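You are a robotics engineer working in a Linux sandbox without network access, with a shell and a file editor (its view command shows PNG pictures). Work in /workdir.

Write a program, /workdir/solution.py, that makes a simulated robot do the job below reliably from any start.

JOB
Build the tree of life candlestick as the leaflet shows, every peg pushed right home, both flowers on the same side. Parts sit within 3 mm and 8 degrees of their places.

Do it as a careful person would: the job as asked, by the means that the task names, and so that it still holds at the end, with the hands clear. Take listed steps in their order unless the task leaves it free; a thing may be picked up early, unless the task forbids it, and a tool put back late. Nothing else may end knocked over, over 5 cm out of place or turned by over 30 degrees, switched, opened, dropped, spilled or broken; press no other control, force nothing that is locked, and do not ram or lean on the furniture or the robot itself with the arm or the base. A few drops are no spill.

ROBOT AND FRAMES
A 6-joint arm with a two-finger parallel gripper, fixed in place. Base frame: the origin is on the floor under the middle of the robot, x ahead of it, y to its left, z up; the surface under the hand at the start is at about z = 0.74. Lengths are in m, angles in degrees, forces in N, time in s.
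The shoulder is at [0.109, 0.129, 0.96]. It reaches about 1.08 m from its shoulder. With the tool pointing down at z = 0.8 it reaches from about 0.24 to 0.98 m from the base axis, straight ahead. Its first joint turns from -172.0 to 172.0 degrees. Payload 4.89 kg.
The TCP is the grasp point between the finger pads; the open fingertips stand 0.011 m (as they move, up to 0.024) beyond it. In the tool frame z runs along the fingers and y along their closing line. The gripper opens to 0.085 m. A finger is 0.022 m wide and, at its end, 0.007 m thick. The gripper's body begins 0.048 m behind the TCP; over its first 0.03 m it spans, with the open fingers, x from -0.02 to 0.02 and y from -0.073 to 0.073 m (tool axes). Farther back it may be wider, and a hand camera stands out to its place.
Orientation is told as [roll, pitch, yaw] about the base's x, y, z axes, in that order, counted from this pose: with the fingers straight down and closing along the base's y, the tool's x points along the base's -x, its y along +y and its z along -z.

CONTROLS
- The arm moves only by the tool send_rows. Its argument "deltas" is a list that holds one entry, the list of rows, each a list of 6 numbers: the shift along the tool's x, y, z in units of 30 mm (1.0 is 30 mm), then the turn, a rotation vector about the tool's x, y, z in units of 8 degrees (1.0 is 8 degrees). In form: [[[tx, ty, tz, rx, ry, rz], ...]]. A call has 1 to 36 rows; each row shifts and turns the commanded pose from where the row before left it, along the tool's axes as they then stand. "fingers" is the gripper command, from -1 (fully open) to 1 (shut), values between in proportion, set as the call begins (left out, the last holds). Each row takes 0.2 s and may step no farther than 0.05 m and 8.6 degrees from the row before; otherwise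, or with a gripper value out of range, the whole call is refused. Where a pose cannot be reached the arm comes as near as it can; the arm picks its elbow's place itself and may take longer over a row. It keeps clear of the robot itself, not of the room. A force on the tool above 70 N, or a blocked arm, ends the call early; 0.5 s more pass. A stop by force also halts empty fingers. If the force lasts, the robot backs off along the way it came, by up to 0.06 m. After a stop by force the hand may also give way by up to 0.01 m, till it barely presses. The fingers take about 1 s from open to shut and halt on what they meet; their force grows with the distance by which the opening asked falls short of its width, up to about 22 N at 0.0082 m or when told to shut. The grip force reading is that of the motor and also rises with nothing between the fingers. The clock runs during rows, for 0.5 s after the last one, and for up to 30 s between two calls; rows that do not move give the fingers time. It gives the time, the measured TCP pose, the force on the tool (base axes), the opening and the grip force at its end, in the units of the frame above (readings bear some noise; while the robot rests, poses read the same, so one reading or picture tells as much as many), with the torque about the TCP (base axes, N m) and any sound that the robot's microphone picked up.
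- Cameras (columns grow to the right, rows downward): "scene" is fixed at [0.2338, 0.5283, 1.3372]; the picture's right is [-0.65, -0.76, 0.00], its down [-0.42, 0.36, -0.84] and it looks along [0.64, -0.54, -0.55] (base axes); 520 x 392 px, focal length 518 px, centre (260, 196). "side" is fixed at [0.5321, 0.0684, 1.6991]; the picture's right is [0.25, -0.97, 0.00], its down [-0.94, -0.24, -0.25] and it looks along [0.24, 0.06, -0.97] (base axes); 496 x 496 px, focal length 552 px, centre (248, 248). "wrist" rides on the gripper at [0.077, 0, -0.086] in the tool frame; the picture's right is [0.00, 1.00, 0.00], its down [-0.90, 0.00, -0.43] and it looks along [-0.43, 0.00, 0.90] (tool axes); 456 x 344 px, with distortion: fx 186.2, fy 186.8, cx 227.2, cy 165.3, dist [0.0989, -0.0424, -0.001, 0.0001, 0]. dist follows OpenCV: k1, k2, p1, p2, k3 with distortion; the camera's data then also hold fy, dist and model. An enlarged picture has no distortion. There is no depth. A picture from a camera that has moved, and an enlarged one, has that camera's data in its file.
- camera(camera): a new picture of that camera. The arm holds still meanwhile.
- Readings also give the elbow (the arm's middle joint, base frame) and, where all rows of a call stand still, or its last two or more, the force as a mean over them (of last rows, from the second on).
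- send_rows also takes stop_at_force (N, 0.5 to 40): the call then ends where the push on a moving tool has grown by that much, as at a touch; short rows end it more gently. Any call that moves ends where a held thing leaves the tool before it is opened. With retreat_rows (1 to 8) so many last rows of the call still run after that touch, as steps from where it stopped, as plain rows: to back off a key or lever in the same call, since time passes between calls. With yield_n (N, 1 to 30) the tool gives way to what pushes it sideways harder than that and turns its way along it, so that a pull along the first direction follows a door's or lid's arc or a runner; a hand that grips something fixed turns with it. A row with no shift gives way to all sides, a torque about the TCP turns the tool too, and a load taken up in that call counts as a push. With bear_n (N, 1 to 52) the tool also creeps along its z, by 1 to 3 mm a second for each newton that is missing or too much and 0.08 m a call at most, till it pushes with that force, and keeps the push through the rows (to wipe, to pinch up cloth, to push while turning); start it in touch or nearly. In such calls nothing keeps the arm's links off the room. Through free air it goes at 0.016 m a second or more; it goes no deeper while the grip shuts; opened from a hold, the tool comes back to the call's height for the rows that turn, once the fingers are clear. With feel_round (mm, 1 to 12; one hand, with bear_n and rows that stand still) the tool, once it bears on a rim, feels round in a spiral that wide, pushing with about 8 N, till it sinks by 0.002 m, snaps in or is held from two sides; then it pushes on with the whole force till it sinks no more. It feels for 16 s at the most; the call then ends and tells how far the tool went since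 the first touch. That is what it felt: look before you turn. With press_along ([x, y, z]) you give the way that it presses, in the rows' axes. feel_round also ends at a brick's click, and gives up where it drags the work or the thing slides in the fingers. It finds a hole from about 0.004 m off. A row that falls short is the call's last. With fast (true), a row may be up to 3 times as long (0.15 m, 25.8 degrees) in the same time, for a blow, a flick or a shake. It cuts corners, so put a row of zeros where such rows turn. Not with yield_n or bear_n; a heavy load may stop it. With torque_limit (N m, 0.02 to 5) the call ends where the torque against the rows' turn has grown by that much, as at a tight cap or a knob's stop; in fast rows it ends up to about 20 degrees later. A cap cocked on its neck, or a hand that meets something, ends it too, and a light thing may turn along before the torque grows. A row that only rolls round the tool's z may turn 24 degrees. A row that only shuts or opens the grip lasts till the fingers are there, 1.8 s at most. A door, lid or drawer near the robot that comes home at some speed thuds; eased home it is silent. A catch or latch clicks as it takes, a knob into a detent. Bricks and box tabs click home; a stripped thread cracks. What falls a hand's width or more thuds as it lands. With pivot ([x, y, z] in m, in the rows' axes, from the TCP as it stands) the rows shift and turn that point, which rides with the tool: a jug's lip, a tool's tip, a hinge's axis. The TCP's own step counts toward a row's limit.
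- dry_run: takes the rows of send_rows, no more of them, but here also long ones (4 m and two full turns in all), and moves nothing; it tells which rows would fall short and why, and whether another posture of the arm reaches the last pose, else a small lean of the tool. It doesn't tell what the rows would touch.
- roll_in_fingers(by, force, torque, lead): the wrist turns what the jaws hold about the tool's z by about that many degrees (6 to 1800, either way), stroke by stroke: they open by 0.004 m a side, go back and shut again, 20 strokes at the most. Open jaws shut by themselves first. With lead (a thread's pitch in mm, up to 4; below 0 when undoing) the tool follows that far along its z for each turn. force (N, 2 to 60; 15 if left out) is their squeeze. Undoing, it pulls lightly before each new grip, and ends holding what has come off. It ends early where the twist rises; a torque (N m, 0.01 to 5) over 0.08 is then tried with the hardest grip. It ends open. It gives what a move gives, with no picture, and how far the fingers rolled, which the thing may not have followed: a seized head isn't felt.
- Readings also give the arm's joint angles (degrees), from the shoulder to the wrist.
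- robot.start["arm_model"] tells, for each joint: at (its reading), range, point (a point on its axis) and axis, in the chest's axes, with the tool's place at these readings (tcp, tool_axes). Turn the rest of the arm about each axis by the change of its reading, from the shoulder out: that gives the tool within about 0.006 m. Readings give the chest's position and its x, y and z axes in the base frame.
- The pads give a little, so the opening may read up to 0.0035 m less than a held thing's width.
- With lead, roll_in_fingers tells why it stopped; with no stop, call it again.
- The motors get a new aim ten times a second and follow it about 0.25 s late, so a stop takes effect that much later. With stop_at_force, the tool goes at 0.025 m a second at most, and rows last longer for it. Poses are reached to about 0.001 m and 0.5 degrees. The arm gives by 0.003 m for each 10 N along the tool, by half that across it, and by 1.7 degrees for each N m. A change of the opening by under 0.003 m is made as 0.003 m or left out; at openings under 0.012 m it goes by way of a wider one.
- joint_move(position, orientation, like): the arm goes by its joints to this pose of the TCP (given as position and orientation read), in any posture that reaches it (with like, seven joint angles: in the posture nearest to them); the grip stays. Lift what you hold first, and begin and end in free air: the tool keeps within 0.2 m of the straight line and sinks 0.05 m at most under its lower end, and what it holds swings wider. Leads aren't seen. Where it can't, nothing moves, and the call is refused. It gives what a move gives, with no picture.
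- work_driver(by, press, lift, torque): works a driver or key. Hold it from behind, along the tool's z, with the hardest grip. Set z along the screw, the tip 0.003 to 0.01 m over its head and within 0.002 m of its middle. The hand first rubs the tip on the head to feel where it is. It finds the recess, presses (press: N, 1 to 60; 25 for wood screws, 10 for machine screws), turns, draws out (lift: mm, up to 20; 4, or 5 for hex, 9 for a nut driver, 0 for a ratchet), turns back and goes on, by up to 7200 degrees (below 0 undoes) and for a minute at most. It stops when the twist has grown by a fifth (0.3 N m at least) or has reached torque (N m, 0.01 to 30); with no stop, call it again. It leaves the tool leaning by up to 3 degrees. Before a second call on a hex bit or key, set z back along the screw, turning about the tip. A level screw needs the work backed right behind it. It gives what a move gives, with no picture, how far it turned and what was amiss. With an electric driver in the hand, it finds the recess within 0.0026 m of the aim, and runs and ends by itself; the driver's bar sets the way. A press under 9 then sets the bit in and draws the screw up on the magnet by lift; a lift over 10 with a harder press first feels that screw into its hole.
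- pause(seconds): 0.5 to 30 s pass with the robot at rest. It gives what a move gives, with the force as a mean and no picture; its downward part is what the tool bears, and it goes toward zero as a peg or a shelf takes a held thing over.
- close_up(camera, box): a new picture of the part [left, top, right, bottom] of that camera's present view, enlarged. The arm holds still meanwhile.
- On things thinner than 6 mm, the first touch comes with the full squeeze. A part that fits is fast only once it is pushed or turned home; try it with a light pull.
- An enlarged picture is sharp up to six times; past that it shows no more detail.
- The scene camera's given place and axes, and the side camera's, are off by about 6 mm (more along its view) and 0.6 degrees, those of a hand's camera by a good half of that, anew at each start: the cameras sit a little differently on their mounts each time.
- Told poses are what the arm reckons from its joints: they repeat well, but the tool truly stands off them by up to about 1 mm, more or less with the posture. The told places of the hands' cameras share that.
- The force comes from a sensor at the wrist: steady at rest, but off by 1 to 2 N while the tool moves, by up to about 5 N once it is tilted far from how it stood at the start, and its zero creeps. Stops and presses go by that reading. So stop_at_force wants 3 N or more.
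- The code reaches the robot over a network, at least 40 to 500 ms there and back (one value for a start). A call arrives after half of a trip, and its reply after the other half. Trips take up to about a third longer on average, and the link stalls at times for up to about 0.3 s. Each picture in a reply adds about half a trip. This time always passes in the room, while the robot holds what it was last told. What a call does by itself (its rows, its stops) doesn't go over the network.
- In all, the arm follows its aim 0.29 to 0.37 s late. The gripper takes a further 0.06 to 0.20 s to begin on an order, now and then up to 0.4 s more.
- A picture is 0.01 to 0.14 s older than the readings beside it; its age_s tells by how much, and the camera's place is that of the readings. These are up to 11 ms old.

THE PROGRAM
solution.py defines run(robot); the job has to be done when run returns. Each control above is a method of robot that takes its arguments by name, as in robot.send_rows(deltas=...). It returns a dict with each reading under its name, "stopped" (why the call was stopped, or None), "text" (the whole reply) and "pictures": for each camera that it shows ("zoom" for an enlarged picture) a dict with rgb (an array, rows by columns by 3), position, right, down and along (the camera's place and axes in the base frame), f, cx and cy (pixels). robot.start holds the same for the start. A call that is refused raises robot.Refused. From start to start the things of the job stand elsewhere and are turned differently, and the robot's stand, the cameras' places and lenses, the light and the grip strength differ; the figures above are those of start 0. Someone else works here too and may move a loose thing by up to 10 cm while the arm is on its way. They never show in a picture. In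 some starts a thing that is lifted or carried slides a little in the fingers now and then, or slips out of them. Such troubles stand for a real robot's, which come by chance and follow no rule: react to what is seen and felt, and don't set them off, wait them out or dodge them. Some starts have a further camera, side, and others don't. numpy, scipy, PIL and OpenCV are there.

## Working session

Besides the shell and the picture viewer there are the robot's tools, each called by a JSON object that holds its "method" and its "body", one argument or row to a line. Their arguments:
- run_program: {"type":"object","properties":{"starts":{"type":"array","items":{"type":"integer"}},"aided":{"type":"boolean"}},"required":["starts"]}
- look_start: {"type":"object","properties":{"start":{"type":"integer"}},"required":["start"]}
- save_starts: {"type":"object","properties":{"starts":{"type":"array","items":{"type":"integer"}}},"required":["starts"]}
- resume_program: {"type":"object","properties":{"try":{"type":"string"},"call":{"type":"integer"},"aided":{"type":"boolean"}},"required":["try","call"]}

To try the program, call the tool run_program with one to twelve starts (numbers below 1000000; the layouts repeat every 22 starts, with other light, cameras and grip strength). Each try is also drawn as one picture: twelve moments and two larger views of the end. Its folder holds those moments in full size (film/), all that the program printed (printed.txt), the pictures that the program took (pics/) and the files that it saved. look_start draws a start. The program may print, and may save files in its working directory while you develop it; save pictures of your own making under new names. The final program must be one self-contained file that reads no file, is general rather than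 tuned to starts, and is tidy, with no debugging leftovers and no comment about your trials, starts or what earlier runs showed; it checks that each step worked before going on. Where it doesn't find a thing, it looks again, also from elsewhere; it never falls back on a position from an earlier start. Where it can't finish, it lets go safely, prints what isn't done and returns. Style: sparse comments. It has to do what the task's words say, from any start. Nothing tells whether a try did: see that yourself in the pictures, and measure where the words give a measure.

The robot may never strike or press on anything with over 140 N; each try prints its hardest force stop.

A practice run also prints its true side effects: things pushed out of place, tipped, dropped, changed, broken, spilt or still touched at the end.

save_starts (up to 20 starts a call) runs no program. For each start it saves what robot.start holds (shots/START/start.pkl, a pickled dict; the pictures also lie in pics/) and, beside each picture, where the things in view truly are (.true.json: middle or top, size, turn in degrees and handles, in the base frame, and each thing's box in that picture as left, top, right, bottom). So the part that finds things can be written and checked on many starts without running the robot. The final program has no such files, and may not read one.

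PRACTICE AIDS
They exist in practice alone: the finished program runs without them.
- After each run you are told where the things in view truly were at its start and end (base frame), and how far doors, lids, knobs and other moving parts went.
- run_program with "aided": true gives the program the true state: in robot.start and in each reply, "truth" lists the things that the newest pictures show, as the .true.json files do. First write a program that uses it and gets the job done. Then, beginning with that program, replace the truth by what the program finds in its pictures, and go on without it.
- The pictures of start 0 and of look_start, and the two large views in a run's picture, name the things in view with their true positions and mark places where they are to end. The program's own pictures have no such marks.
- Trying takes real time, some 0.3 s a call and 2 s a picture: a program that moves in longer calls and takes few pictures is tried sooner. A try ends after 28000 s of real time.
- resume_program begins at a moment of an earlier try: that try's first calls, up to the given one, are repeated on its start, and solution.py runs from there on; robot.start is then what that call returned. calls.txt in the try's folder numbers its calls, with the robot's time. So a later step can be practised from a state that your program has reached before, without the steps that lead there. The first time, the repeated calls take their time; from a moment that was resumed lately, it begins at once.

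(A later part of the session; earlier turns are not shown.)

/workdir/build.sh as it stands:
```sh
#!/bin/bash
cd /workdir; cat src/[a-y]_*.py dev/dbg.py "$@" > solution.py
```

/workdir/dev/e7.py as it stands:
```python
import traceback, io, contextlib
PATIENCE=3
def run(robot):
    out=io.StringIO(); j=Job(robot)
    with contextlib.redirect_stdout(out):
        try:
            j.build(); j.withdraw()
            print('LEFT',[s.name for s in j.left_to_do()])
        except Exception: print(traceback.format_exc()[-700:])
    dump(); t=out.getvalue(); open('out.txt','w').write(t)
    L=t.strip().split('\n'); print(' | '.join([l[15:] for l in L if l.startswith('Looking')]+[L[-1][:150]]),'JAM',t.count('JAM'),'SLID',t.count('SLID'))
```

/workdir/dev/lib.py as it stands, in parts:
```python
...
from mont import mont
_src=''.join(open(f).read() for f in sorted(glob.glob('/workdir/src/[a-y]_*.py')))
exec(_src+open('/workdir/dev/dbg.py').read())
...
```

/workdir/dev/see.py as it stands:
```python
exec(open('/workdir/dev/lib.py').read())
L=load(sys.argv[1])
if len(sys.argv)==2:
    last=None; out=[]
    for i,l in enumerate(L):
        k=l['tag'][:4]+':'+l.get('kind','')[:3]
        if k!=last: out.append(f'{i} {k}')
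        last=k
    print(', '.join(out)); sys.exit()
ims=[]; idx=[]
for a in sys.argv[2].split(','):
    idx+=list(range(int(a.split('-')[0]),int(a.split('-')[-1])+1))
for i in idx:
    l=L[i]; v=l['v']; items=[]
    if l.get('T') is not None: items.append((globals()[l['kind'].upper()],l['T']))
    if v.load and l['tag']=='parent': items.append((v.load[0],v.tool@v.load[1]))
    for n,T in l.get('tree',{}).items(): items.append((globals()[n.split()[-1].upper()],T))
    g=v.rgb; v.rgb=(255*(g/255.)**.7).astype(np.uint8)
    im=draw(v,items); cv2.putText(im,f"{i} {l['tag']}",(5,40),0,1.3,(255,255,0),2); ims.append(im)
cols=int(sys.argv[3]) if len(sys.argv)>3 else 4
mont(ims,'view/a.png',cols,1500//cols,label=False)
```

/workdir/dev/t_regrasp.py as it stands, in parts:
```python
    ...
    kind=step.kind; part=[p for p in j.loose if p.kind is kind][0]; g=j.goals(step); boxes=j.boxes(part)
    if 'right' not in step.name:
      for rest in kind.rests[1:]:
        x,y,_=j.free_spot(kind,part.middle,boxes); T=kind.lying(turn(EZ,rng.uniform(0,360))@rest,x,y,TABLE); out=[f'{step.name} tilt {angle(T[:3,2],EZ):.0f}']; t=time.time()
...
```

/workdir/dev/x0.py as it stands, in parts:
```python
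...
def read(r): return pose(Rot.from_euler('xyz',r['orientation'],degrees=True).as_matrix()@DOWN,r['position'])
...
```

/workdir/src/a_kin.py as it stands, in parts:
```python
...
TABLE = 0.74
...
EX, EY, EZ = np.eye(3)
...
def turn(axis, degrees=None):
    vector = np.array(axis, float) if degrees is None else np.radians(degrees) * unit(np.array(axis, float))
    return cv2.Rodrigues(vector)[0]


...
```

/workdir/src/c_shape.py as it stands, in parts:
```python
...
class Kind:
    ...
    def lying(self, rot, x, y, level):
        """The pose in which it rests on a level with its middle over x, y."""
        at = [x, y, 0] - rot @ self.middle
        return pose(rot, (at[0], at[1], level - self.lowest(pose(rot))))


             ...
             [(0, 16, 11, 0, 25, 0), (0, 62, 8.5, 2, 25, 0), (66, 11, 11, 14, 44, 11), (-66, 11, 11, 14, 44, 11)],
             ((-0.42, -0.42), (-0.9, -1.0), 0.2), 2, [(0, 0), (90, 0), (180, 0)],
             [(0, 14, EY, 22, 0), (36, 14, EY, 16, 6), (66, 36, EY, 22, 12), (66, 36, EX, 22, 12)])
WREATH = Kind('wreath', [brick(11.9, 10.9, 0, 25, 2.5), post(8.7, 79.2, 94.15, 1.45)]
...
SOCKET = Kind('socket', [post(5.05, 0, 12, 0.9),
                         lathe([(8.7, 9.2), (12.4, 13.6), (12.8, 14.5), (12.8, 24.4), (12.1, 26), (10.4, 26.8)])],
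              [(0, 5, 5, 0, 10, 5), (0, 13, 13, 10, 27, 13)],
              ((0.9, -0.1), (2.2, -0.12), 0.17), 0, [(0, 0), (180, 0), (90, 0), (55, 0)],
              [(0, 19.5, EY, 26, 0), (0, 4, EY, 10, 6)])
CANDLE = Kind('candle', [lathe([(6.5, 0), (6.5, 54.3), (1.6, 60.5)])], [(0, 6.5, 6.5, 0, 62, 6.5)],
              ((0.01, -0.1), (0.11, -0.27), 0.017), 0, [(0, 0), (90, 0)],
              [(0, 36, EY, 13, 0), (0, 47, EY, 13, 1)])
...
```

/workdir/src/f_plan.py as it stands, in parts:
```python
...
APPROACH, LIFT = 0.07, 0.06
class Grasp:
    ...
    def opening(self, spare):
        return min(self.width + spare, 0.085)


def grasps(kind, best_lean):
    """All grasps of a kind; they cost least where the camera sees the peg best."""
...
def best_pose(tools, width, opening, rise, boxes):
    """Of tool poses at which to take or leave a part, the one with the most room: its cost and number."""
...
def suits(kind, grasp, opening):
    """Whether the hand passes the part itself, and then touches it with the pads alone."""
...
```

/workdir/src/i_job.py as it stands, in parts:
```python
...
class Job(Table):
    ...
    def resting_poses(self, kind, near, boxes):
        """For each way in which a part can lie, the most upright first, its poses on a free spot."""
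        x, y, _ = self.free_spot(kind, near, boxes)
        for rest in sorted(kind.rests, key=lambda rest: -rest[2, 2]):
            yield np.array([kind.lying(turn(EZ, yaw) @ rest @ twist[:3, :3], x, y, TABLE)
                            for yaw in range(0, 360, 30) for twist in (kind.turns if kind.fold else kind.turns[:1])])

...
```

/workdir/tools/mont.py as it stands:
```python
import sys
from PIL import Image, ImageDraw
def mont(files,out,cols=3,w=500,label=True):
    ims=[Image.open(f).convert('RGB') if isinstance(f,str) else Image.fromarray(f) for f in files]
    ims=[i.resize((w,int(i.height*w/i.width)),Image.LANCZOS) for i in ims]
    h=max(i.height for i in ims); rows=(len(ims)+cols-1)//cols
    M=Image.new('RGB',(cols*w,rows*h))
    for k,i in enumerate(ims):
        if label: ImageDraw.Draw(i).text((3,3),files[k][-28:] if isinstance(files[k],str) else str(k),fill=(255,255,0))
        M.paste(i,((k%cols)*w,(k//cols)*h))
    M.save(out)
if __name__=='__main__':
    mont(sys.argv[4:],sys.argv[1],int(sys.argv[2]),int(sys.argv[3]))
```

```bash
cd /workdir && cat > dev/ed.py <<'EOF'
def sub(path,old,new,cnt=1):
    s=open(path).read(); assert s.count(old)>=1,(path,old); open(path,'w').write(s.replace(old,new) if cnt==0 else s.replace(old,new,cnt))
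def between(path,a,b,new):
    s=open(path).read(); i=s.index(a); j=s.index(b,i) if b else len(s); open(path,'w').write(s[:i]+new+s[j:])
A,B,C,D,E,F,G,H,J=['/workdir/src/'+n+'.py' for n in 'a_kin b_arm c_shape d_fit e_find f_plan g_steps h_table i_job'.split()]
EOF
python3 - <<'EOF'
exec(open('/workdir/dev/ed.py').read())
sub(C,"2, [(0, 0), (90, 0), (180, 0)],\n             [(0, 14","2, [(0, 0), (90, 0), (145, 0), (180, 0)],\n             [(0, 14")
sub(C,"[(0, 19.5, EY, 26, 0), (0, 4, EY, 10, 6)]","[(0, 19.5, EY, 26, 0)]")
sub(J,"""        for rest in sorted(kind.rests, key=lambda rest: -rest[2, 2]):
            yield np.array([kind.lying(turn(EZ, yaw) @ rest @ twist[:3, :3], x, y, TABLE)""","""        for rest, level in itertools.product(sorted(kind.rests, key=lambda rest: -rest[2, 2]), (TABLE, TABLE + 0.005)):
            yield np.array([kind.lying(turn(EZ, yaw) @ rest @ twist[:3, :3], x, y, level)""")
sub(J,"its poses on a free spot.","its poses on and just over a free spot.")
EOF
sed -i "s/if 'right' not in step.name:/if step.name in ('bough','left flower','left socket'):/; s/for rest in kind.rests\[1:\]:/for rest in [r for r in kind.rests if r[2,2]<-.99]:/" dev/t_regrasp.py
python3 dev/t_regrasp.py 3 > /tmp/a.txt 2>&1 & python3 dev/t_regrasp.py 2 > /tmp/b.txt 2>&1; wait; cat /tmp/a.txt /tmp/b.txt; ./build.sh dev/e7.py
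```

```text
bough tilt 180 | lean 180 w 22 -> tilt 145 | lean -120 w 22 -> tilt 90 | OK lean 30 w 22 cost 19 61s
left flower tilt 180 | lean -130 w 8 -> tilt 64 | OK lean 50 w 26 cost 7 33s
left socket tilt 180 | lean 180 w 26 -> tilt 180 | lean 180 w 26 -> tilt 180 | lean 180 w 26 -> tilt 180 61s
bough tilt 180 | lean 180 w 22 -> tilt 145 | lean -120 w 22 -> tilt 90 | OK lean 30 w 22 cost 21 52s
left flower tilt 180 | lean 130 w 26 -> tilt 90 | OK lean 80 w 26 cost 8 50s
left socket tilt 180 | lean 180 w 26 -> tilt 180 | lean 180 w 26 -> tilt 180 | lean 180 w 26 -> tilt 180 61s
```

```bash
cd /workdir && cat > /tmp/t.py <<'EOF'
exec(open('/workdir/dev/lib.py').read())
k=SOCKET
T=k.lying(turn(EX,180),.7,0,TABLE)
for lv in (0,.005):
  goals=np.array([k.lying(turn(EZ,y)@turn(EX,90),.7,0,TABLE+lv) for y in range(0,360,30)])
  for g in grasps(k,25):
    ln=np.degrees(np.arctan2(-g.tool[2,0],-g.tool[2,2]))
    if 115<abs(ln)<165:
        a=best_pose(T@k.turns@g.tool,g.width,g.opening(.018),LIFT*EZ,[])[0]; b=best_pose(goals@g.tool,g.width,g.opening(.008),.03*EZ,[])[0]
        if np.isfinite(a) and lv: print(round(ln),(g.tool[:3,3]*1e3).round(),round(a,1),round(b,1),suits(k,g,g.opening(.018)))
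EOF
python3 /tmp/t.py | head -30
```

```text
-160 [ 0.  0. -2.] 2.5 inf True
-150 [ 4.  0. -1.] 2.8 inf True
-140 [ 8.  0. -0.] 3.1 inf True
-130 [11.  0.  1.] 3.4 inf True
120 [-14.   0.   3.] 3.7 inf True
130 [-11.   0.   1.] 3.4 inf True
140 [-8.  0. -0.] 3.1 inf True
150 [-4.  0. -1.] 2.8 inf True
160 [-0.  0. -2.] 2.5 inf True
```

```bash
cd /workdir && python3 - <<'EOF'
exec(open('/workdir/dev/ed.py').read())
sub(C,"[(0, 0), (180, 0), (90, 0), (55, 0)]","[(0, 0), (180, 0), (0, 90), (0, 55)]")
sub(C,"0.017), 0, [(0, 0), (90, 0)]","0.017), 0, [(0, 0), (0, 90)]")
EOF
sed -i "s/('bough','left flower','left socket')/('left socket',)/" dev/t_regrasp.py
python3 dev/t_regrasp.py 3 > /tmp/a.txt 2>&1 & python3 dev/t_regrasp.py 2 > /tmp/b.txt 2>&1; wait; cat /tmp/a.txt /tmp/b.txt; ./build.sh dev/e7.py
```

```text
left socket tilt 180 | lean 120 w 26 -> tilt 90 | OK lean 70 w 26 cost 11 12s
left socket tilt 180 | lean 120 w 26 -> tilt 90 | OK lean 70 w 26 cost 10 11s
```

{"method": "run_program", "body": {
  "starts": [0,2,5],
  "aided": true
}}

```text
start 0: the program ran to its end; ended at 1340 s after 712 calls; force stops 0; side effects: none; picture: runs/023_start0/film.png
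truly, at the start (base frame, m): candlestick foot middle [0.895, 0.129, 0.755], turned -50.0 degrees; clay trunk middle [0.518, 0.148, 0.802], turned 68.0 degrees; clay bough middle [0.656, 0.247, 0.784], turned 49.0 degrees; clay wreath middle [0.727, 0.24, 0.809], turned 49.0 degrees; clay bird middle [0.712, 0.066, 0.758], turned -152.0 degrees; candle socket middle [0.74, -0.085, 0.753], turned -97.0 degrees; candle middle [0.98, 0.063, 0.78], turned -40.0 degrees; clay flower middle [0.85, 0.045, 0.754], turned -134.0 degrees; candle socket middle [0.765, -0.014, 0.753], turned 61.0 degrees; candle middle [1.02, 0.03, 0.78], turned -40.0 degrees; clay flower middle [0.786, -0.127, 0.754], turned 58.0 degrees; pegged painting block middle [0.678, 0.227, 0.756], turned -41.0 degrees
truly, at the end (base frame, m): candlestick foot middle [0.896, 0.13, 0.755], turned -51.0 degrees; clay trunk middle [0.896, 0.13, 0.814], turned 129.0 degrees; clay bough middle [0.896, 0.13, 0.852], turned -50.0 degrees; clay wreath middle [0.897, 0.13, 0.903], turned 129.0 degrees; clay bird middle [0.897, 0.129, 0.959], turned -52.0 degrees; candle socket middle [0.854, 0.18, 0.876], turned -118.0 degrees; candle middle [0.937, 0.079, 0.91], turned -76.0 degrees; clay flower middle [0.914, 0.097, 0.844], turned -55.0 degrees; candle socket middle [0.938, 0.079, 0.876], turned -103.0 degrees; candle middle [0.854, 0.18, 0.91], turned -105.0 degrees; clay flower middle [0.868, 0.153, 0.844], turned -49.0 degrees
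truly, parts that move: brown mailer right inner wall turns from 90 (shut) to 0 (open) degrees: 0 at the start, 0 to 0 on the way, 0 at the end; brown mailer right wall top turns from 90 (shut) to 0 (open) degrees: 0 at the start, 0 to 0 on the way, 0 at the end
the socket is not where it was. | the candle has moved. | LEFT [] JAM 2 SLID 8

start 2: the program ran to its end; ended at 593 s after 328 calls; force stops 0; side effects: none; picture: runs/023_start2/film.png
truly, at the start (base frame, m): candlestick foot middle [0.731, 0.02, 0.755], turned -69.0 degrees; clay trunk middle [0.679, -0.172, 0.802], turned 20.0 degrees; clay bough middle [0.578, 0.112, 0.784], turned 46.0 degrees; clay wreath middle [0.649, 0.102, 0.809], turned 46.0 degrees; clay bird middle [1.004, -0.082, 0.758], turned -131.0 degrees; candle socket middle [0.744, -0.244, 0.753], turned 151.0 degrees; candle middle [0.909, -0.065, 0.78], turned -45.0 degrees; clay flower middle [0.874, -0.027, 0.754], turned 169.0 degrees; candle socket middle [0.622, -0.088, 0.753], turned 11.0 degrees; candle middle [0.946, -0.102, 0.78], turned -45.0 degrees; clay flower middle [0.93, -0.222, 0.754], turned 145.0 degrees; clay ash dish middle [0.516, 0.226, 0.748], turned -45.0 degrees; brown mailer right inner wall middle [0.392, 0.252, 0.741], turned to 0.0 degrees (shut 90.0, open 0.0); incense packet middle [0.442, 0.152, 0.749], turned 41.0 degrees; brown mailer right wall top middle [0.368, 0.276, 0.741], turned to 0.0 degrees (shut 90.0, open 0.0); brown mailer right outer wall middle [0.343, 0.301, 0.741], turned to -0.0 degrees (shut 90.0, open 0.0)
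truly, at the end (base frame, m): candlestick foot middle [0.732, 0.02, 0.755], turned -69.0 degrees; clay trunk middle [0.732, 0.021, 0.814], turned 111.0 degrees; clay bough middle [0.731, 0.021, 0.852], turned 111.0 degrees; clay wreath middle [0.649, 0.102, 0.809], turned 46.0 degrees; clay bird middle [1.004, -0.082, 0.758], turned -131.0 degrees; candle socket middle [0.744, -0.244, 0.753], turned 151.0 degrees; candle middle [0.909, -0.065, 0.78], turned -45.0 degrees; clay flower middle [0.712, 0.052, 0.844], turned 126.0 degrees; candle socket middle [0.622, -0.088, 0.753], turned 11.0 degrees; candle middle [0.946, -0.102, 0.78], turned -45.0 degrees; clay flower middle [0.957, -0.209, 0.754], turned 169.0 degrees; pegged painting block middle [0.6, 0.091, 0.756], turned -44.0 degrees
truly, parts that move: brown mailer right inner wall turns from 90 (shut) to 0 (open) degrees: 0 at the start, 0 to 0 on the way, 0 at the end; brown mailer right wall top turns from 90 (shut) to 0 (open) degrees: 0 at the start, 0 to 0 on the way, 0 at the end; brown mailer right outer wall turns from 90 (shut) to 0 (open) degrees: -0 at the start, -0 to -0 on the way, -0 at the end
the flower is not gripped. | the flower is not gripped. | the flower is not gripped. | LEFT ['right flower', 'wreath', 'left socket', 'right socket', 'left candle', 'right candle', 'bird'] JAM 0 SLID 3

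start 5: the program ran to its end; ended at 1042 s after 637 calls; force stops 0; side effects: none; picture: runs/023_start5/film.png
truly, at the start (base frame, m): candlestick foot middle [0.774, 0.203, 0.755], turned -140.0 degrees; clay trunk middle [0.586, 0.348, 0.802], turned -52.0 degrees; clay bough middle [0.567, 0.139, 0.784], turned 61.0 degrees; clay wreath middle [0.638, 0.148, 0.809], turned 61.0 degrees; clay bird middle [0.826, -0.132, 0.758], turned 145.0 degrees; candle socket middle [0.905, 0.109, 0.753], turned 107.0 degrees; candle middle [0.773, 0.008, 0.78], turned -38.0 degrees; clay flower middle [0.692, -0.025, 0.749], turned -136.0 degrees; candle socket middle [0.72, 0.087, 0.753], turned -21.0 degrees; candle middle [0.814, -0.024, 0.78], turned -38.0 degrees; clay flower middle [0.757, -0.098, 0.763], turned -38.0 degrees; clay ash dish middle [0.516, 0.297, 0.748], turned -45.0 degrees; brown mailer right back ear middle [0.394, 0.439, 0.741], turned to 0.0 degrees (shut 90.0, open 0.0); brown mailer right inner wall middle [0.392, 0.322, 0.741], turned to 0.0 degrees (shut 90.0, open 0.0); brown mailer right wall top middle [0.368, 0.347, 0.741], turned to 0.0 degrees (shut 90.0, open 0.0); brown mailer right lid wing middle [0.449, 0.505, 0.741], turned to 0.0 degrees (shut 90.0, open 0.0)
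truly, at the end (base frame, m): candlestick foot middle [0.775, 0.201, 0.755], turned -138.0 degrees; clay trunk middle [0.774, 0.201, 0.814], turned 43.0 degrees; clay bough middle [0.774, 0.201, 0.852], turned 43.0 degrees; clay wreath middle [0.774, 0.2, 0.903], turned -137.0 degrees; clay bird middle [0.773, 0.199, 0.959], turned -140.0 degrees; candle socket middle [0.727, 0.155, 0.876], turned 80.0 degrees; candle middle [0.727, 0.155, 0.91], turned 141.0 degrees; clay flower middle [0.743, 0.181, 0.844], turned -136.0 degrees; candle socket middle [0.822, 0.245, 0.876], turned -5.0 degrees; candle middle [0.822, 0.245, 0.91], turned 43.0 degrees; clay flower middle [0.796, 0.23, 0.844], turned 28.0 degrees; pegged painting block middle [0.593, 0.125, 0.756], turned -29.0 degrees
truly, parts that move: brown mailer right back ear turns from 90 (shut) to 0 (open) degrees: 0 at the start, 0 to 0 on the way, 0 at the end; brown mailer right inner wall turns from 90 (shut) to 0 (open) degrees: 0 at the start, 0 to 0 on the way, 0 at the end; brown mailer right wall top turns from 90 (shut) to 0 (open) degrees: 0 at the start, 0 to 0 on the way, 0 at the end; brown mailer right lid wing turns from 90 (shut) to 0 (open) degrees: 0 at the start, 0 to 0 on the way, 0 at the end
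LEFT [] JAM 4 SLID 18
```

View /workdir/runs/023_start0/film.png

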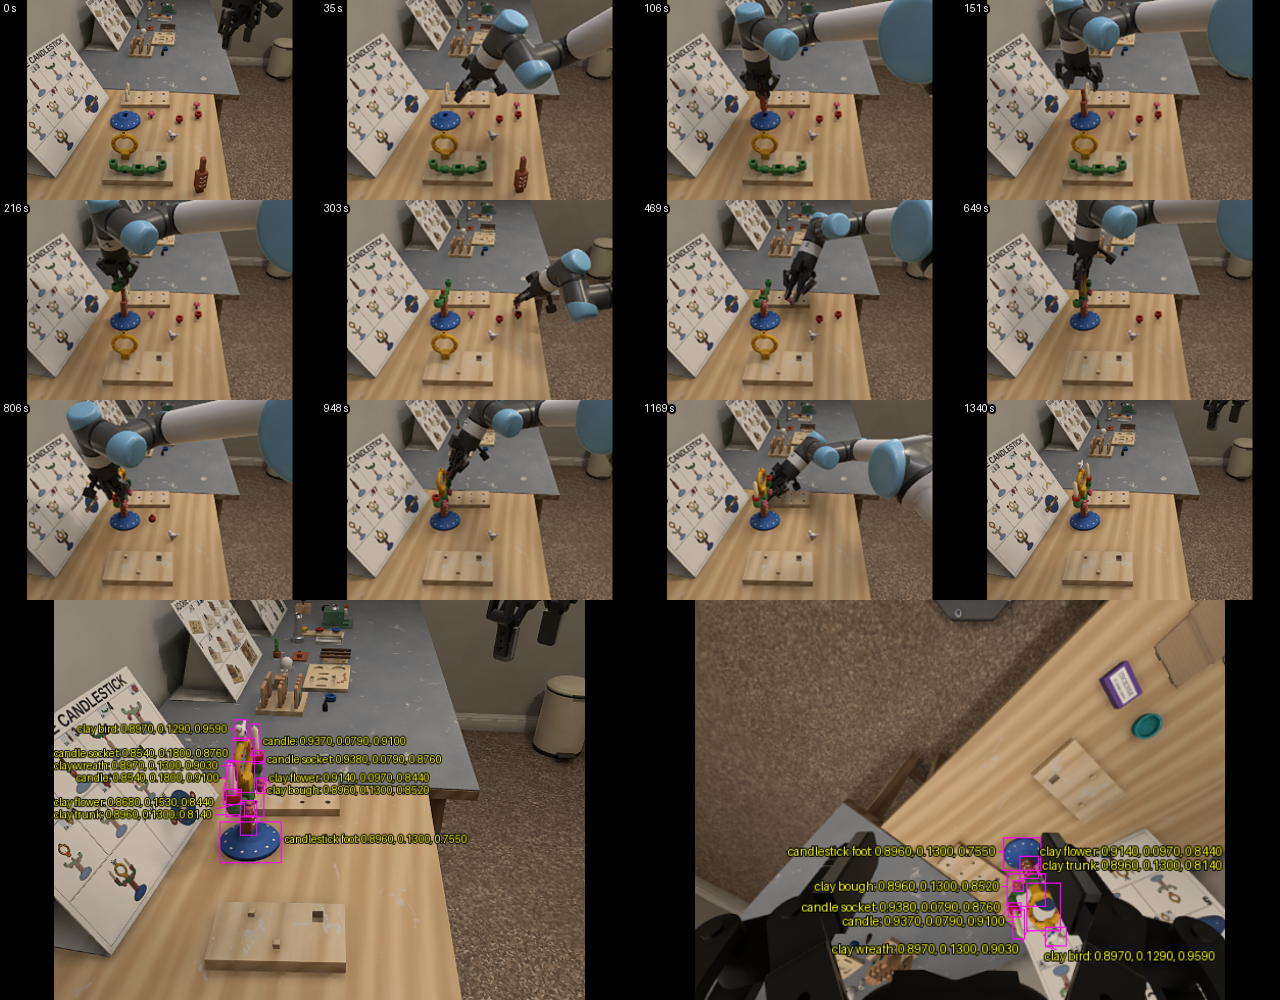

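```bash
cd /workdir; cat > dev/brief.sh <<'EOF'
#!/bin/bash
# brief.sh RUN [from-step] : condensed log
f=/workdir/runs/$1/out.txt
awk -v pat="$2" -v stop="$3" 'BEGIN{on=(pat=="")} $0 ~ "^== "pat && pat!="" {on=1} stop!="" && $0 ~ "^== "stop {on=0} on' $f | grep -v "^   near\|^  foot\|^     [a-z]\|^  check\|^   held\|^     [-0-9]\|^   pinch" | cut -c1-${W:-150}
EOF
chmod +x dev/brief.sh; grep -n "^==\|SLID\|JAM\|Looking" runs/023_start0/out.txt | cut -c1-130; tail -n 13 runs/023_start0/out.txt
```

```text
3:== trunk 51.4
39:== bough 160.1
81:== left flower 280.3
97:   JAM 0.0 0.0
105:   JAM 0.0012 0.0
129:== right flower 434.5
170:== wreath 577.8
206:== left socket 668.8
207:Looking again: the socket is not where it was.
223:== left socket 723.7
261:== right socket 821.1
269:   track met 0.88 seem 0.79 [-1.2 -0.1 -0.7] [0.3 4.6 0.4] SLID tip [7.54 0.55 8.36]
314:== left candle 983.1
354:== right candle 1081.0
358:Looking again: the candle has moved.
380:== right candle 1145.8
388:   track met 0.82 seem 4.80 [-1.4 -0.2 -5.9] [-0.6 -2.7  0.7] SLID tip [25.11 -0.15 36.84]
390:   track met 0.76 seem 1.10 [ 1.2 -0.1 -2.2] [-0.2 -0.9  0.2] SLID tip [26.   -0.09 34.93]
391:   track met 0.81 seem 0.87 [-1.1 -0.   1.8] [-0.1  3.3  0.1] SLID tip [26.11 -0.06 35.4 ]
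392:   track met 0.99 seem 3.54 [ 4.3  0.1 -8.5] [ 0.1 -3.8 -0.1] SLID tip [28.98 -0.06 28.41]
418:== bird 1231.3
430:   track met 0.93 seem 0.73 [-0.1 -0.3  0.1] [-0.6  4.4 -1. ] SLID tip [ 4.73 -0.05 38.26]
432:   track met 0.93 seem 1.01 [ 2.4 -0.2 -1.7] [-0.7 -6.2 -1. ] SLID tip [ 5.2  -0.09 36.94]
434:   track met 0.95 seem 0.66 [-0.4  0.2 -1. ] [0.2 4.2 0.5] SLID tip [ 6.07  0.01 35.72]
  foot 0.80 [6.75 2.71 1.74 1.58 2.05 2.92 5.31 2.58 2.14 1.58 1.65 2.87]
  check [896.2 130.4 739.9] z[0. 0.] yaw -51.0 
     trunk 0.90 [ 0.5 -0.4  1.8] 0.3 yaw 0.3
     bough 0.95 [-0.1 -0.3 -1.3] 0.6 yaw 0.6
     left flower 0.99 [ 0.6 -0.7  0. ] 2.8 yaw -13.9
     right flower 0.94 [-0.6 -0.6  0.2] 3.9 yaw 43.5
     wreath 0.96 [ 0.   0.6 -1.8] 0.5 yaw 0.3
     left socket 0.99 [ 0.5  0.7 -0.7] 1.1 yaw -3.1
     right socket 1.00 [-0.9 -0.3 -0.6] 1.4 yaw -2.9
     left candle 0.88 [ 0.2 -0.5  1.1] 2.1 yaw -4.0
     right candle 0.95 [-0.2 -1.5  1.7] 1.2 yaw -2.7
     bird 0.87 [-0.3  0.2 -0.1] 1.4 yaw -1.3
LEFT []
```

```bash
cd /workdir && W=200 dev/brief.sh 023_start2 "right flower" | head -40; python3 dev/see.py 023_start2; python3 dev/see.py 023_start0 | tail -c 900;  python3 dev/see.py 023_start5
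```

```text
== right flower 349.0
  locate [ 930.3 -222.9  767.9] z[0.  0.1] yaw 24.8 met 1.00 moved [-0.5317 -0.4109  1.2376]
  grasp [20.2  0.  -1.8] z[-43.9   0. ] yaw 0.0 lean -130 open 26 tool [ 912.  -231.4  769.6] z[39.9 18.5] yaw -155.3
   grip t=401.2 [ 911.8 -231.4  768.7] aim-at [ 1.2 -1.2  0.8] F [ 0.5 -2.6 -1.3] M [0.26, -0.02, 0.31] w 0.0 23.8  
Looking again: the flower is not gripped.
survey ['wreath [649.5 101.8 761.1] z[ 0.1 -0.1] yaw 46.4', 'socket [ 744.5 -244.1  739.9] z[0. 0.] yaw 0.8', 'socket [623.2 -88.  739.4] z[0. 0.] yaw -6.5', 'flower [ 940.1 -220.6  760.7] z[40.7 27.9
== right flower 441.6
  locate [ 957.8 -209.5  767.4] z[0.  0.1] yaw 49.3 met 1.02 moved [17.6563 11.0814  6.7642]
  grasp [20.2  0.  -1.8] z[-43.9   0. ] yaw 0.0 lean -130 open 26 tool [ 944.6 -224.8  769.2] z[28.6 33.3] yaw -130.7
   grip t=492.8 [ 944.2 -224.4  768.6] aim-at [ 1.5 -1.5  0.3] F [ 0.8 -2.8 -0.6] M [0.24, -0.01, 0.3] w 0.0224 29.2  
Looking again: the flower is not gripped.
survey ['wreath [649.4 101.7 761.1] z[0. 0.] yaw 45.9', 'socket [623.  -87.8 739.7] z[-0.  0.] yaw 0.2', 'socket [ 744.8 -244.1  739.1] z[ 0. -0.] yaw 7.0', 'flower [ 958.3 -209.4  766.3] z[0. 0.] yaw
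== right flower 532.9
  locate [ 957.4 -209.7  767.8] z[0.  0.1] yaw 49.0 met 1.01 moved [-0.8512 -0.3652  1.4189]
  grasp [20.2  0.  -1.8] z[-43.9   0. ] yaw 0.0 lean -130 open 26 tool [ 944.2 -224.9  769.5] z[28.8 33.2] yaw -131.1
   grip t=584.8 [ 944.5 -224.3  769.3] aim-at [ 0.7 -1.5  0.1] F [ 1.2 -2.8 -1.4] M [0.31, -0.01, 0.35] w 0.0224 28.2  
Looking again: the flower is not gripped.
LEFT ['right flower', 'wreath', 'left socket', 'right socket', 'left candle', 'right candle', 'bird']
0 pan:, 4 dots:, 10 loca:tru, 12 appr:tru, 15 grip:tru, 16 trac:tru, 17 pare:foo, 20 trac:tru, 25 tree:, 27 loca:bou, 29 appr:bou, 32 grip:bou, 33 trac:bou, 34 pare:tru, 37 trac:bou, 40 tree:, 42 loca:flo, 44 appr:flo, 47 grip:flo, 48 trac:flo, 49 pare:bou, 52 trac:flo, 55 pare:bou, 59 tree:, 63 loca:flo, 65 appr:flo, 68 pan:, 72 tree:, 74 loca:flo, 76 appr:flo, 79 pan:, 83 tree:, 85 loca:flo, 87 appr:flo
ou, 53 trac:flo, 56 pare:bou, 59 trac:flo, 61 pare:bou, 64 trac:flo, 65 pare:bou, 69 tree:, 73 loca:flo, 75 appr:flo, 78 grip:flo, 79 trac:flo, 80 pare:bou, 83 trac:flo, 88 pare:bou, 93 tree:, 97 loca:wre, 99 appr:wre, 102 grip:wre, 103 trac:wre, 104 pare:tru, 107 trac:wre, 111 tree:, 113 loca:soc, 115 pan:, 119 tree:, 121 loca:soc, 123 appr:soc, 126 grip:soc, 127 trac:soc, 128 pare:bou, 131 trac:soc, 136 tree:, 138 loca:soc, 140 appr:soc, 143 grip:soc, 144 trac:soc, 145 loca:soc, 147 appr:soc, 150 grip:soc, 151 trac:soc, 152 pare:bou, 155 trac:soc, 159 tree:, 161 loca:can, 163 appr:can, 166 grip:can, 167 trac:can, 168 pare:soc, 171 trac:can, 176 tree:, 178 loca:can, 179 appr:can, 180 pan:, 184 tree:, 186 loca:can, 187 appr:can, 190 grip:can, 191 trac:can, 192 pare:soc, 195 trac:can, 199 tree:, 201 loca:bir, 203 appr:bir, 206 grip:bir, 207 trac:bir, 208 pare:wre, 211 trac:bir, 216 tree:
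0 pan:, 4 dots:, 10 loca:tru, 12 appr:tru, 15 grip:tru, 16 trac:tru, 17 pare:foo, 20 trac:tru, 23 tree:, 25 loca:bou, 27 appr:bou, 30 grip:bou, 31 trac:bou, 32 pare:tru, 35 trac:bou, 38 tree:, 40 loca:flo, 42 appr:flo, 45 grip:flo, 46 trac:flo, 47 pare:bou, 50 trac:flo, 55 pare:bou, 60 tree:, 64 loca:flo, 66 appr:flo, 69 grip:flo, 70 trac:flo, 71 pare:bou, 74 trac:flo, 78 pare:bou, 81 trac:flo, 82 pare:bou, 85 trac:flo, 86 pare:bou, 91 tree:, 95 loca:wre, 97 appr:wre, 100 grip:wre, 101 trac:wre, 102 pare:tru, 105 trac:wre, 108 tree:, 110 loca:soc, 112 appr:soc, 115 grip:soc, 116 trac:soc, 117 pare:bou, 120 trac:soc, 124 tree:, 126 loca:soc, 128 appr:soc, 131 grip:soc, 132 trac:soc, 133 pare:bou, 136 trac:soc, 139 tree:, 141 loca:can, 143 appr:can, 146 grip:can, 147 trac:can, 148 pare:soc, 151 trac:can, 156 pare:soc, 159 trac:can, 162 tree:, 164 loca:can, 166 appr:can, 169 grip:can, 170 trac:can, 171 pare:soc, 174 trac:can, 179 tree:, 181 loca:bir, 183 appr:bir, 186 grip:bir, 187 trac:bir, 188 pare:wre, 191 trac:bir, 196 pare:wre, 199 trac:bir, 202 tree:
```

```bash
cd /workdir && grep -n "^==\|SLID\|JAM\|Looking" runs/023_start5/out.txt | cut -c1-130; tail -n 12 runs/023_start5/out.txt
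```

```text
3:== trunk 39.8
11:   track met 0.98 seem 1.24 [-0.1  0.1  2. ] [0.6 0.6 0.1] SLID tip [12.81 -0.3  82.49]
33:== bough 137.5
73:== left flower 226.5
81:   track met 0.75 seem 0.70 [ 0.4 -0.2 -1.6] [ 0.2 -1.5 -0.7] SLID tip [20.96 -0.51 35.93]
112:== right flower 345.0
130:   JAM 0.0 0.0
136:   JAM 0.0012 0.0
163:== wreath 482.4
200:== left socket 577.7
237:== right socket 659.0
273:== left candle 736.8
283:   track met 0.98 seem 0.67 [-0.2  0.2  0.1] [-0.3 -1.4  0.1] SLID tip [11.25 -0.09 48.33]
284:   track met 1.00 seem 0.95 [0.2 0.  0.4] [0.  2.2 0. ] SLID tip [12.52 -0.08 48.28]
285:   track met 0.80 seem 13.26 [ 4.1 -0.1  3.7] [ -0.2 -22.   -0. ] SLID tip [ 4.97 -0.05 54.03]
287:   track met 0.90 seem 3.04 [ 0.1 -0.4  1. ] [-1.5  6.7  0.2] SLID tip [ 8.68  0.35 54.82]
289:   track met 0.88 seem 0.70 [ 0.2  0.2 -0.4] [ 0.8  0.1 -0. ] SLID tip [ 8.97  0.11 54.4 ]
300:   JAM 0.0 0.0
302:   track met 0.84 seem 2.76 [-1.   0.1 -1. ] [ 0.2  3.2 -0.1] SLID tip [ 9.65  0.07 53.21]
304:   track met 0.88 seem 4.69 [-1.7  0.3 -1.9] [ 0.9  6.1 -0.2] SLID tip [11.19 -0.07 50.67]
306:   track met 1.00 seem 3.48 [-2.1 -0.1 -1.2] [-0.2  5.1  0.1] SLID tip [11.67 -0.07 48.68]
331:== right candle 845.7
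339:   track met 0.89 seem 2.77 [-0.2 -0.5  2.1] [-1.9 -1.2  0.7] SLID tip [11.56  0.23 50.18]
341:   track met 0.96 seem 2.67 [-0.4  0.6 -1.2] [ 1.6  2.3 -0.6] SLID tip [12.41 -0.16 48.61]
342:   track met 0.89 seem 1.52 [ 0.4 -0.3  0.5] [-0.8 -1.8  0.3] SLID tip [11.89  0.01 49.48]
343:   track met 0.99 seem 1.47 [-0.2  0.3 -0.7] [ 0.7  1.5 -0.3] SLID tip [12.48 -0.06 48.48]
371:== bird 936.3
379:   track met 0.87 seem 1.45 [-1.6 -0.1  1.3] [ -0.2 -13.3  -0.6] SLID tip [-2.32 -0.14 39.48]
381:   track met 0.79 seem 0.84 [ 0.9 -0.2 -1.8] [-0.8 -2.5  0.4] SLID tip [-2.18 -0.17 37.58]
382:   track met 0.89 seem 3.30 [0.7 0.2 3.9] [ 0.8  7.4 -0.4] SLID tip [ 0.88 -0.29 41.55]
383:   track met 0.89 seem 0.31 [-1.4  0.   1.7] [ 0.1 -3.8 -0.5] SLID tip [-1.78 -0.2  43.25]
394:   JAM 0.0 0.0
  check [775.4 200.5 740. ] z[0. 0.] yaw -138.0 
     trunk 0.82 [ 0.2 -0.6  0.9] 2.0 yaw -2.0
     bough 0.84 [ 0.4 -0.  -0. ] 3.2 yaw 3.2
     left flower 0.79 [ 0.8 -0.8  0. ] 3.2 yaw 19.8
     right flower 0.82 [-0.1 -0.9 -0.4] 4.9 yaw 41.4
     wreath 0.95 [ 0.2  0.2 -0.5] 3.3 yaw 3.2
     left socket 0.92 [ 0.7 -0.3 -0.6] 0.8 yaw 10.6
     right socket 0.86 [-0.3  0.5 -0.6] 1.8 yaw -3.5
     left candle 0.99 [ 0.4 -0.2  1.9] 1.4 yaw -2.7
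     right candle 1.00 [-1.  -0.8  1.7] 2.0 yaw 9.3
     bird 0.86 [ 1.1 -0.4  0.3] 2.4 yaw -2.2
LEFT []
```

```bash
cd /workdir && python3 dev/see.py 023_start5 146,147,151-155,159,160,170,174,175,186,187,191-195,199 5
```

```text
(no output)
```

View /workdir/view/a.png

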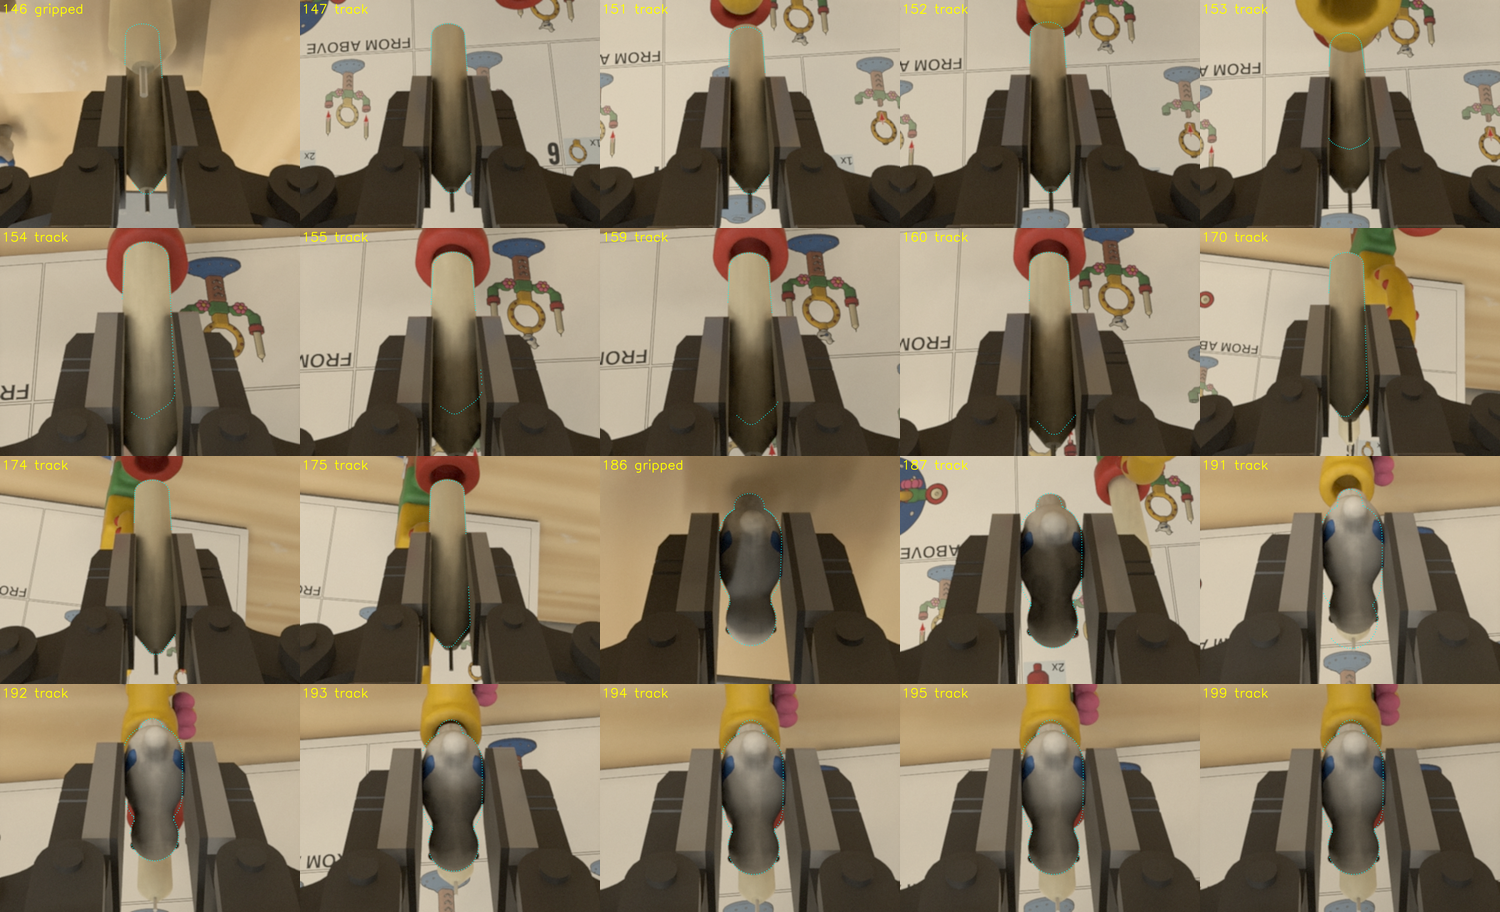

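```bash
cd /workdir && python3 dev/see.py 023_start0 143,144,166,167,171,175,190,191,195-198,206,207,211-215 5; (python3 dev/refine.py candle 023_start0 023_start5 | tail -n 5) > /tmp/a.txt 2>&1 & (python3 dev/refine.py bird 023_start0 023_start5 | tail -n 5) > /tmp/b.txt 2>&1; wait; cat /tmp/a.txt /tmp/b.txt
```

```text
4 mad 0.074 rms 0.231
5 mad 0.07 rms 0.22
{'r': 6.45, 'e': 0.51, 'z1': 55.01, 'r2': 1.94, 'z2': 60.9}
sd [0.01 0.14 0.09 0.11 0.15]
z [('t', 8.7), ('t', 0.8), ('t', 8.4), ('t', 8.9), ('t', 8.7)]
4 mad 0.137 rms 0.291
5 mad 0.131 rms 0.287
{'r': 4.14, 'e': 0.6, 'rc': 6.94, 'z1': 8.42, 'xb': -0.09, 'zb': 19.26, 'a': 13.1, 'b': 7.26, 'c': 9.55, 'xh': -9.88, 'zh': 30.31, 'rh': 5.91, 'rn': 5.46, 'x1': 6.47, 'zt1': 19.41, 'r1': 4.25, 'x2': 18.42, 'zt2': 29.76, 'r2': 2.59}
sd [0.05 0.17 0.09 0.24 0.07 0.15 0.04 0.02 0.07 0.08 0.15 0.02 0.05 0.23 0.17 0.08 0.13 0.16 0.07]
z [('t', -0.3), ('t', -0.1)]
```

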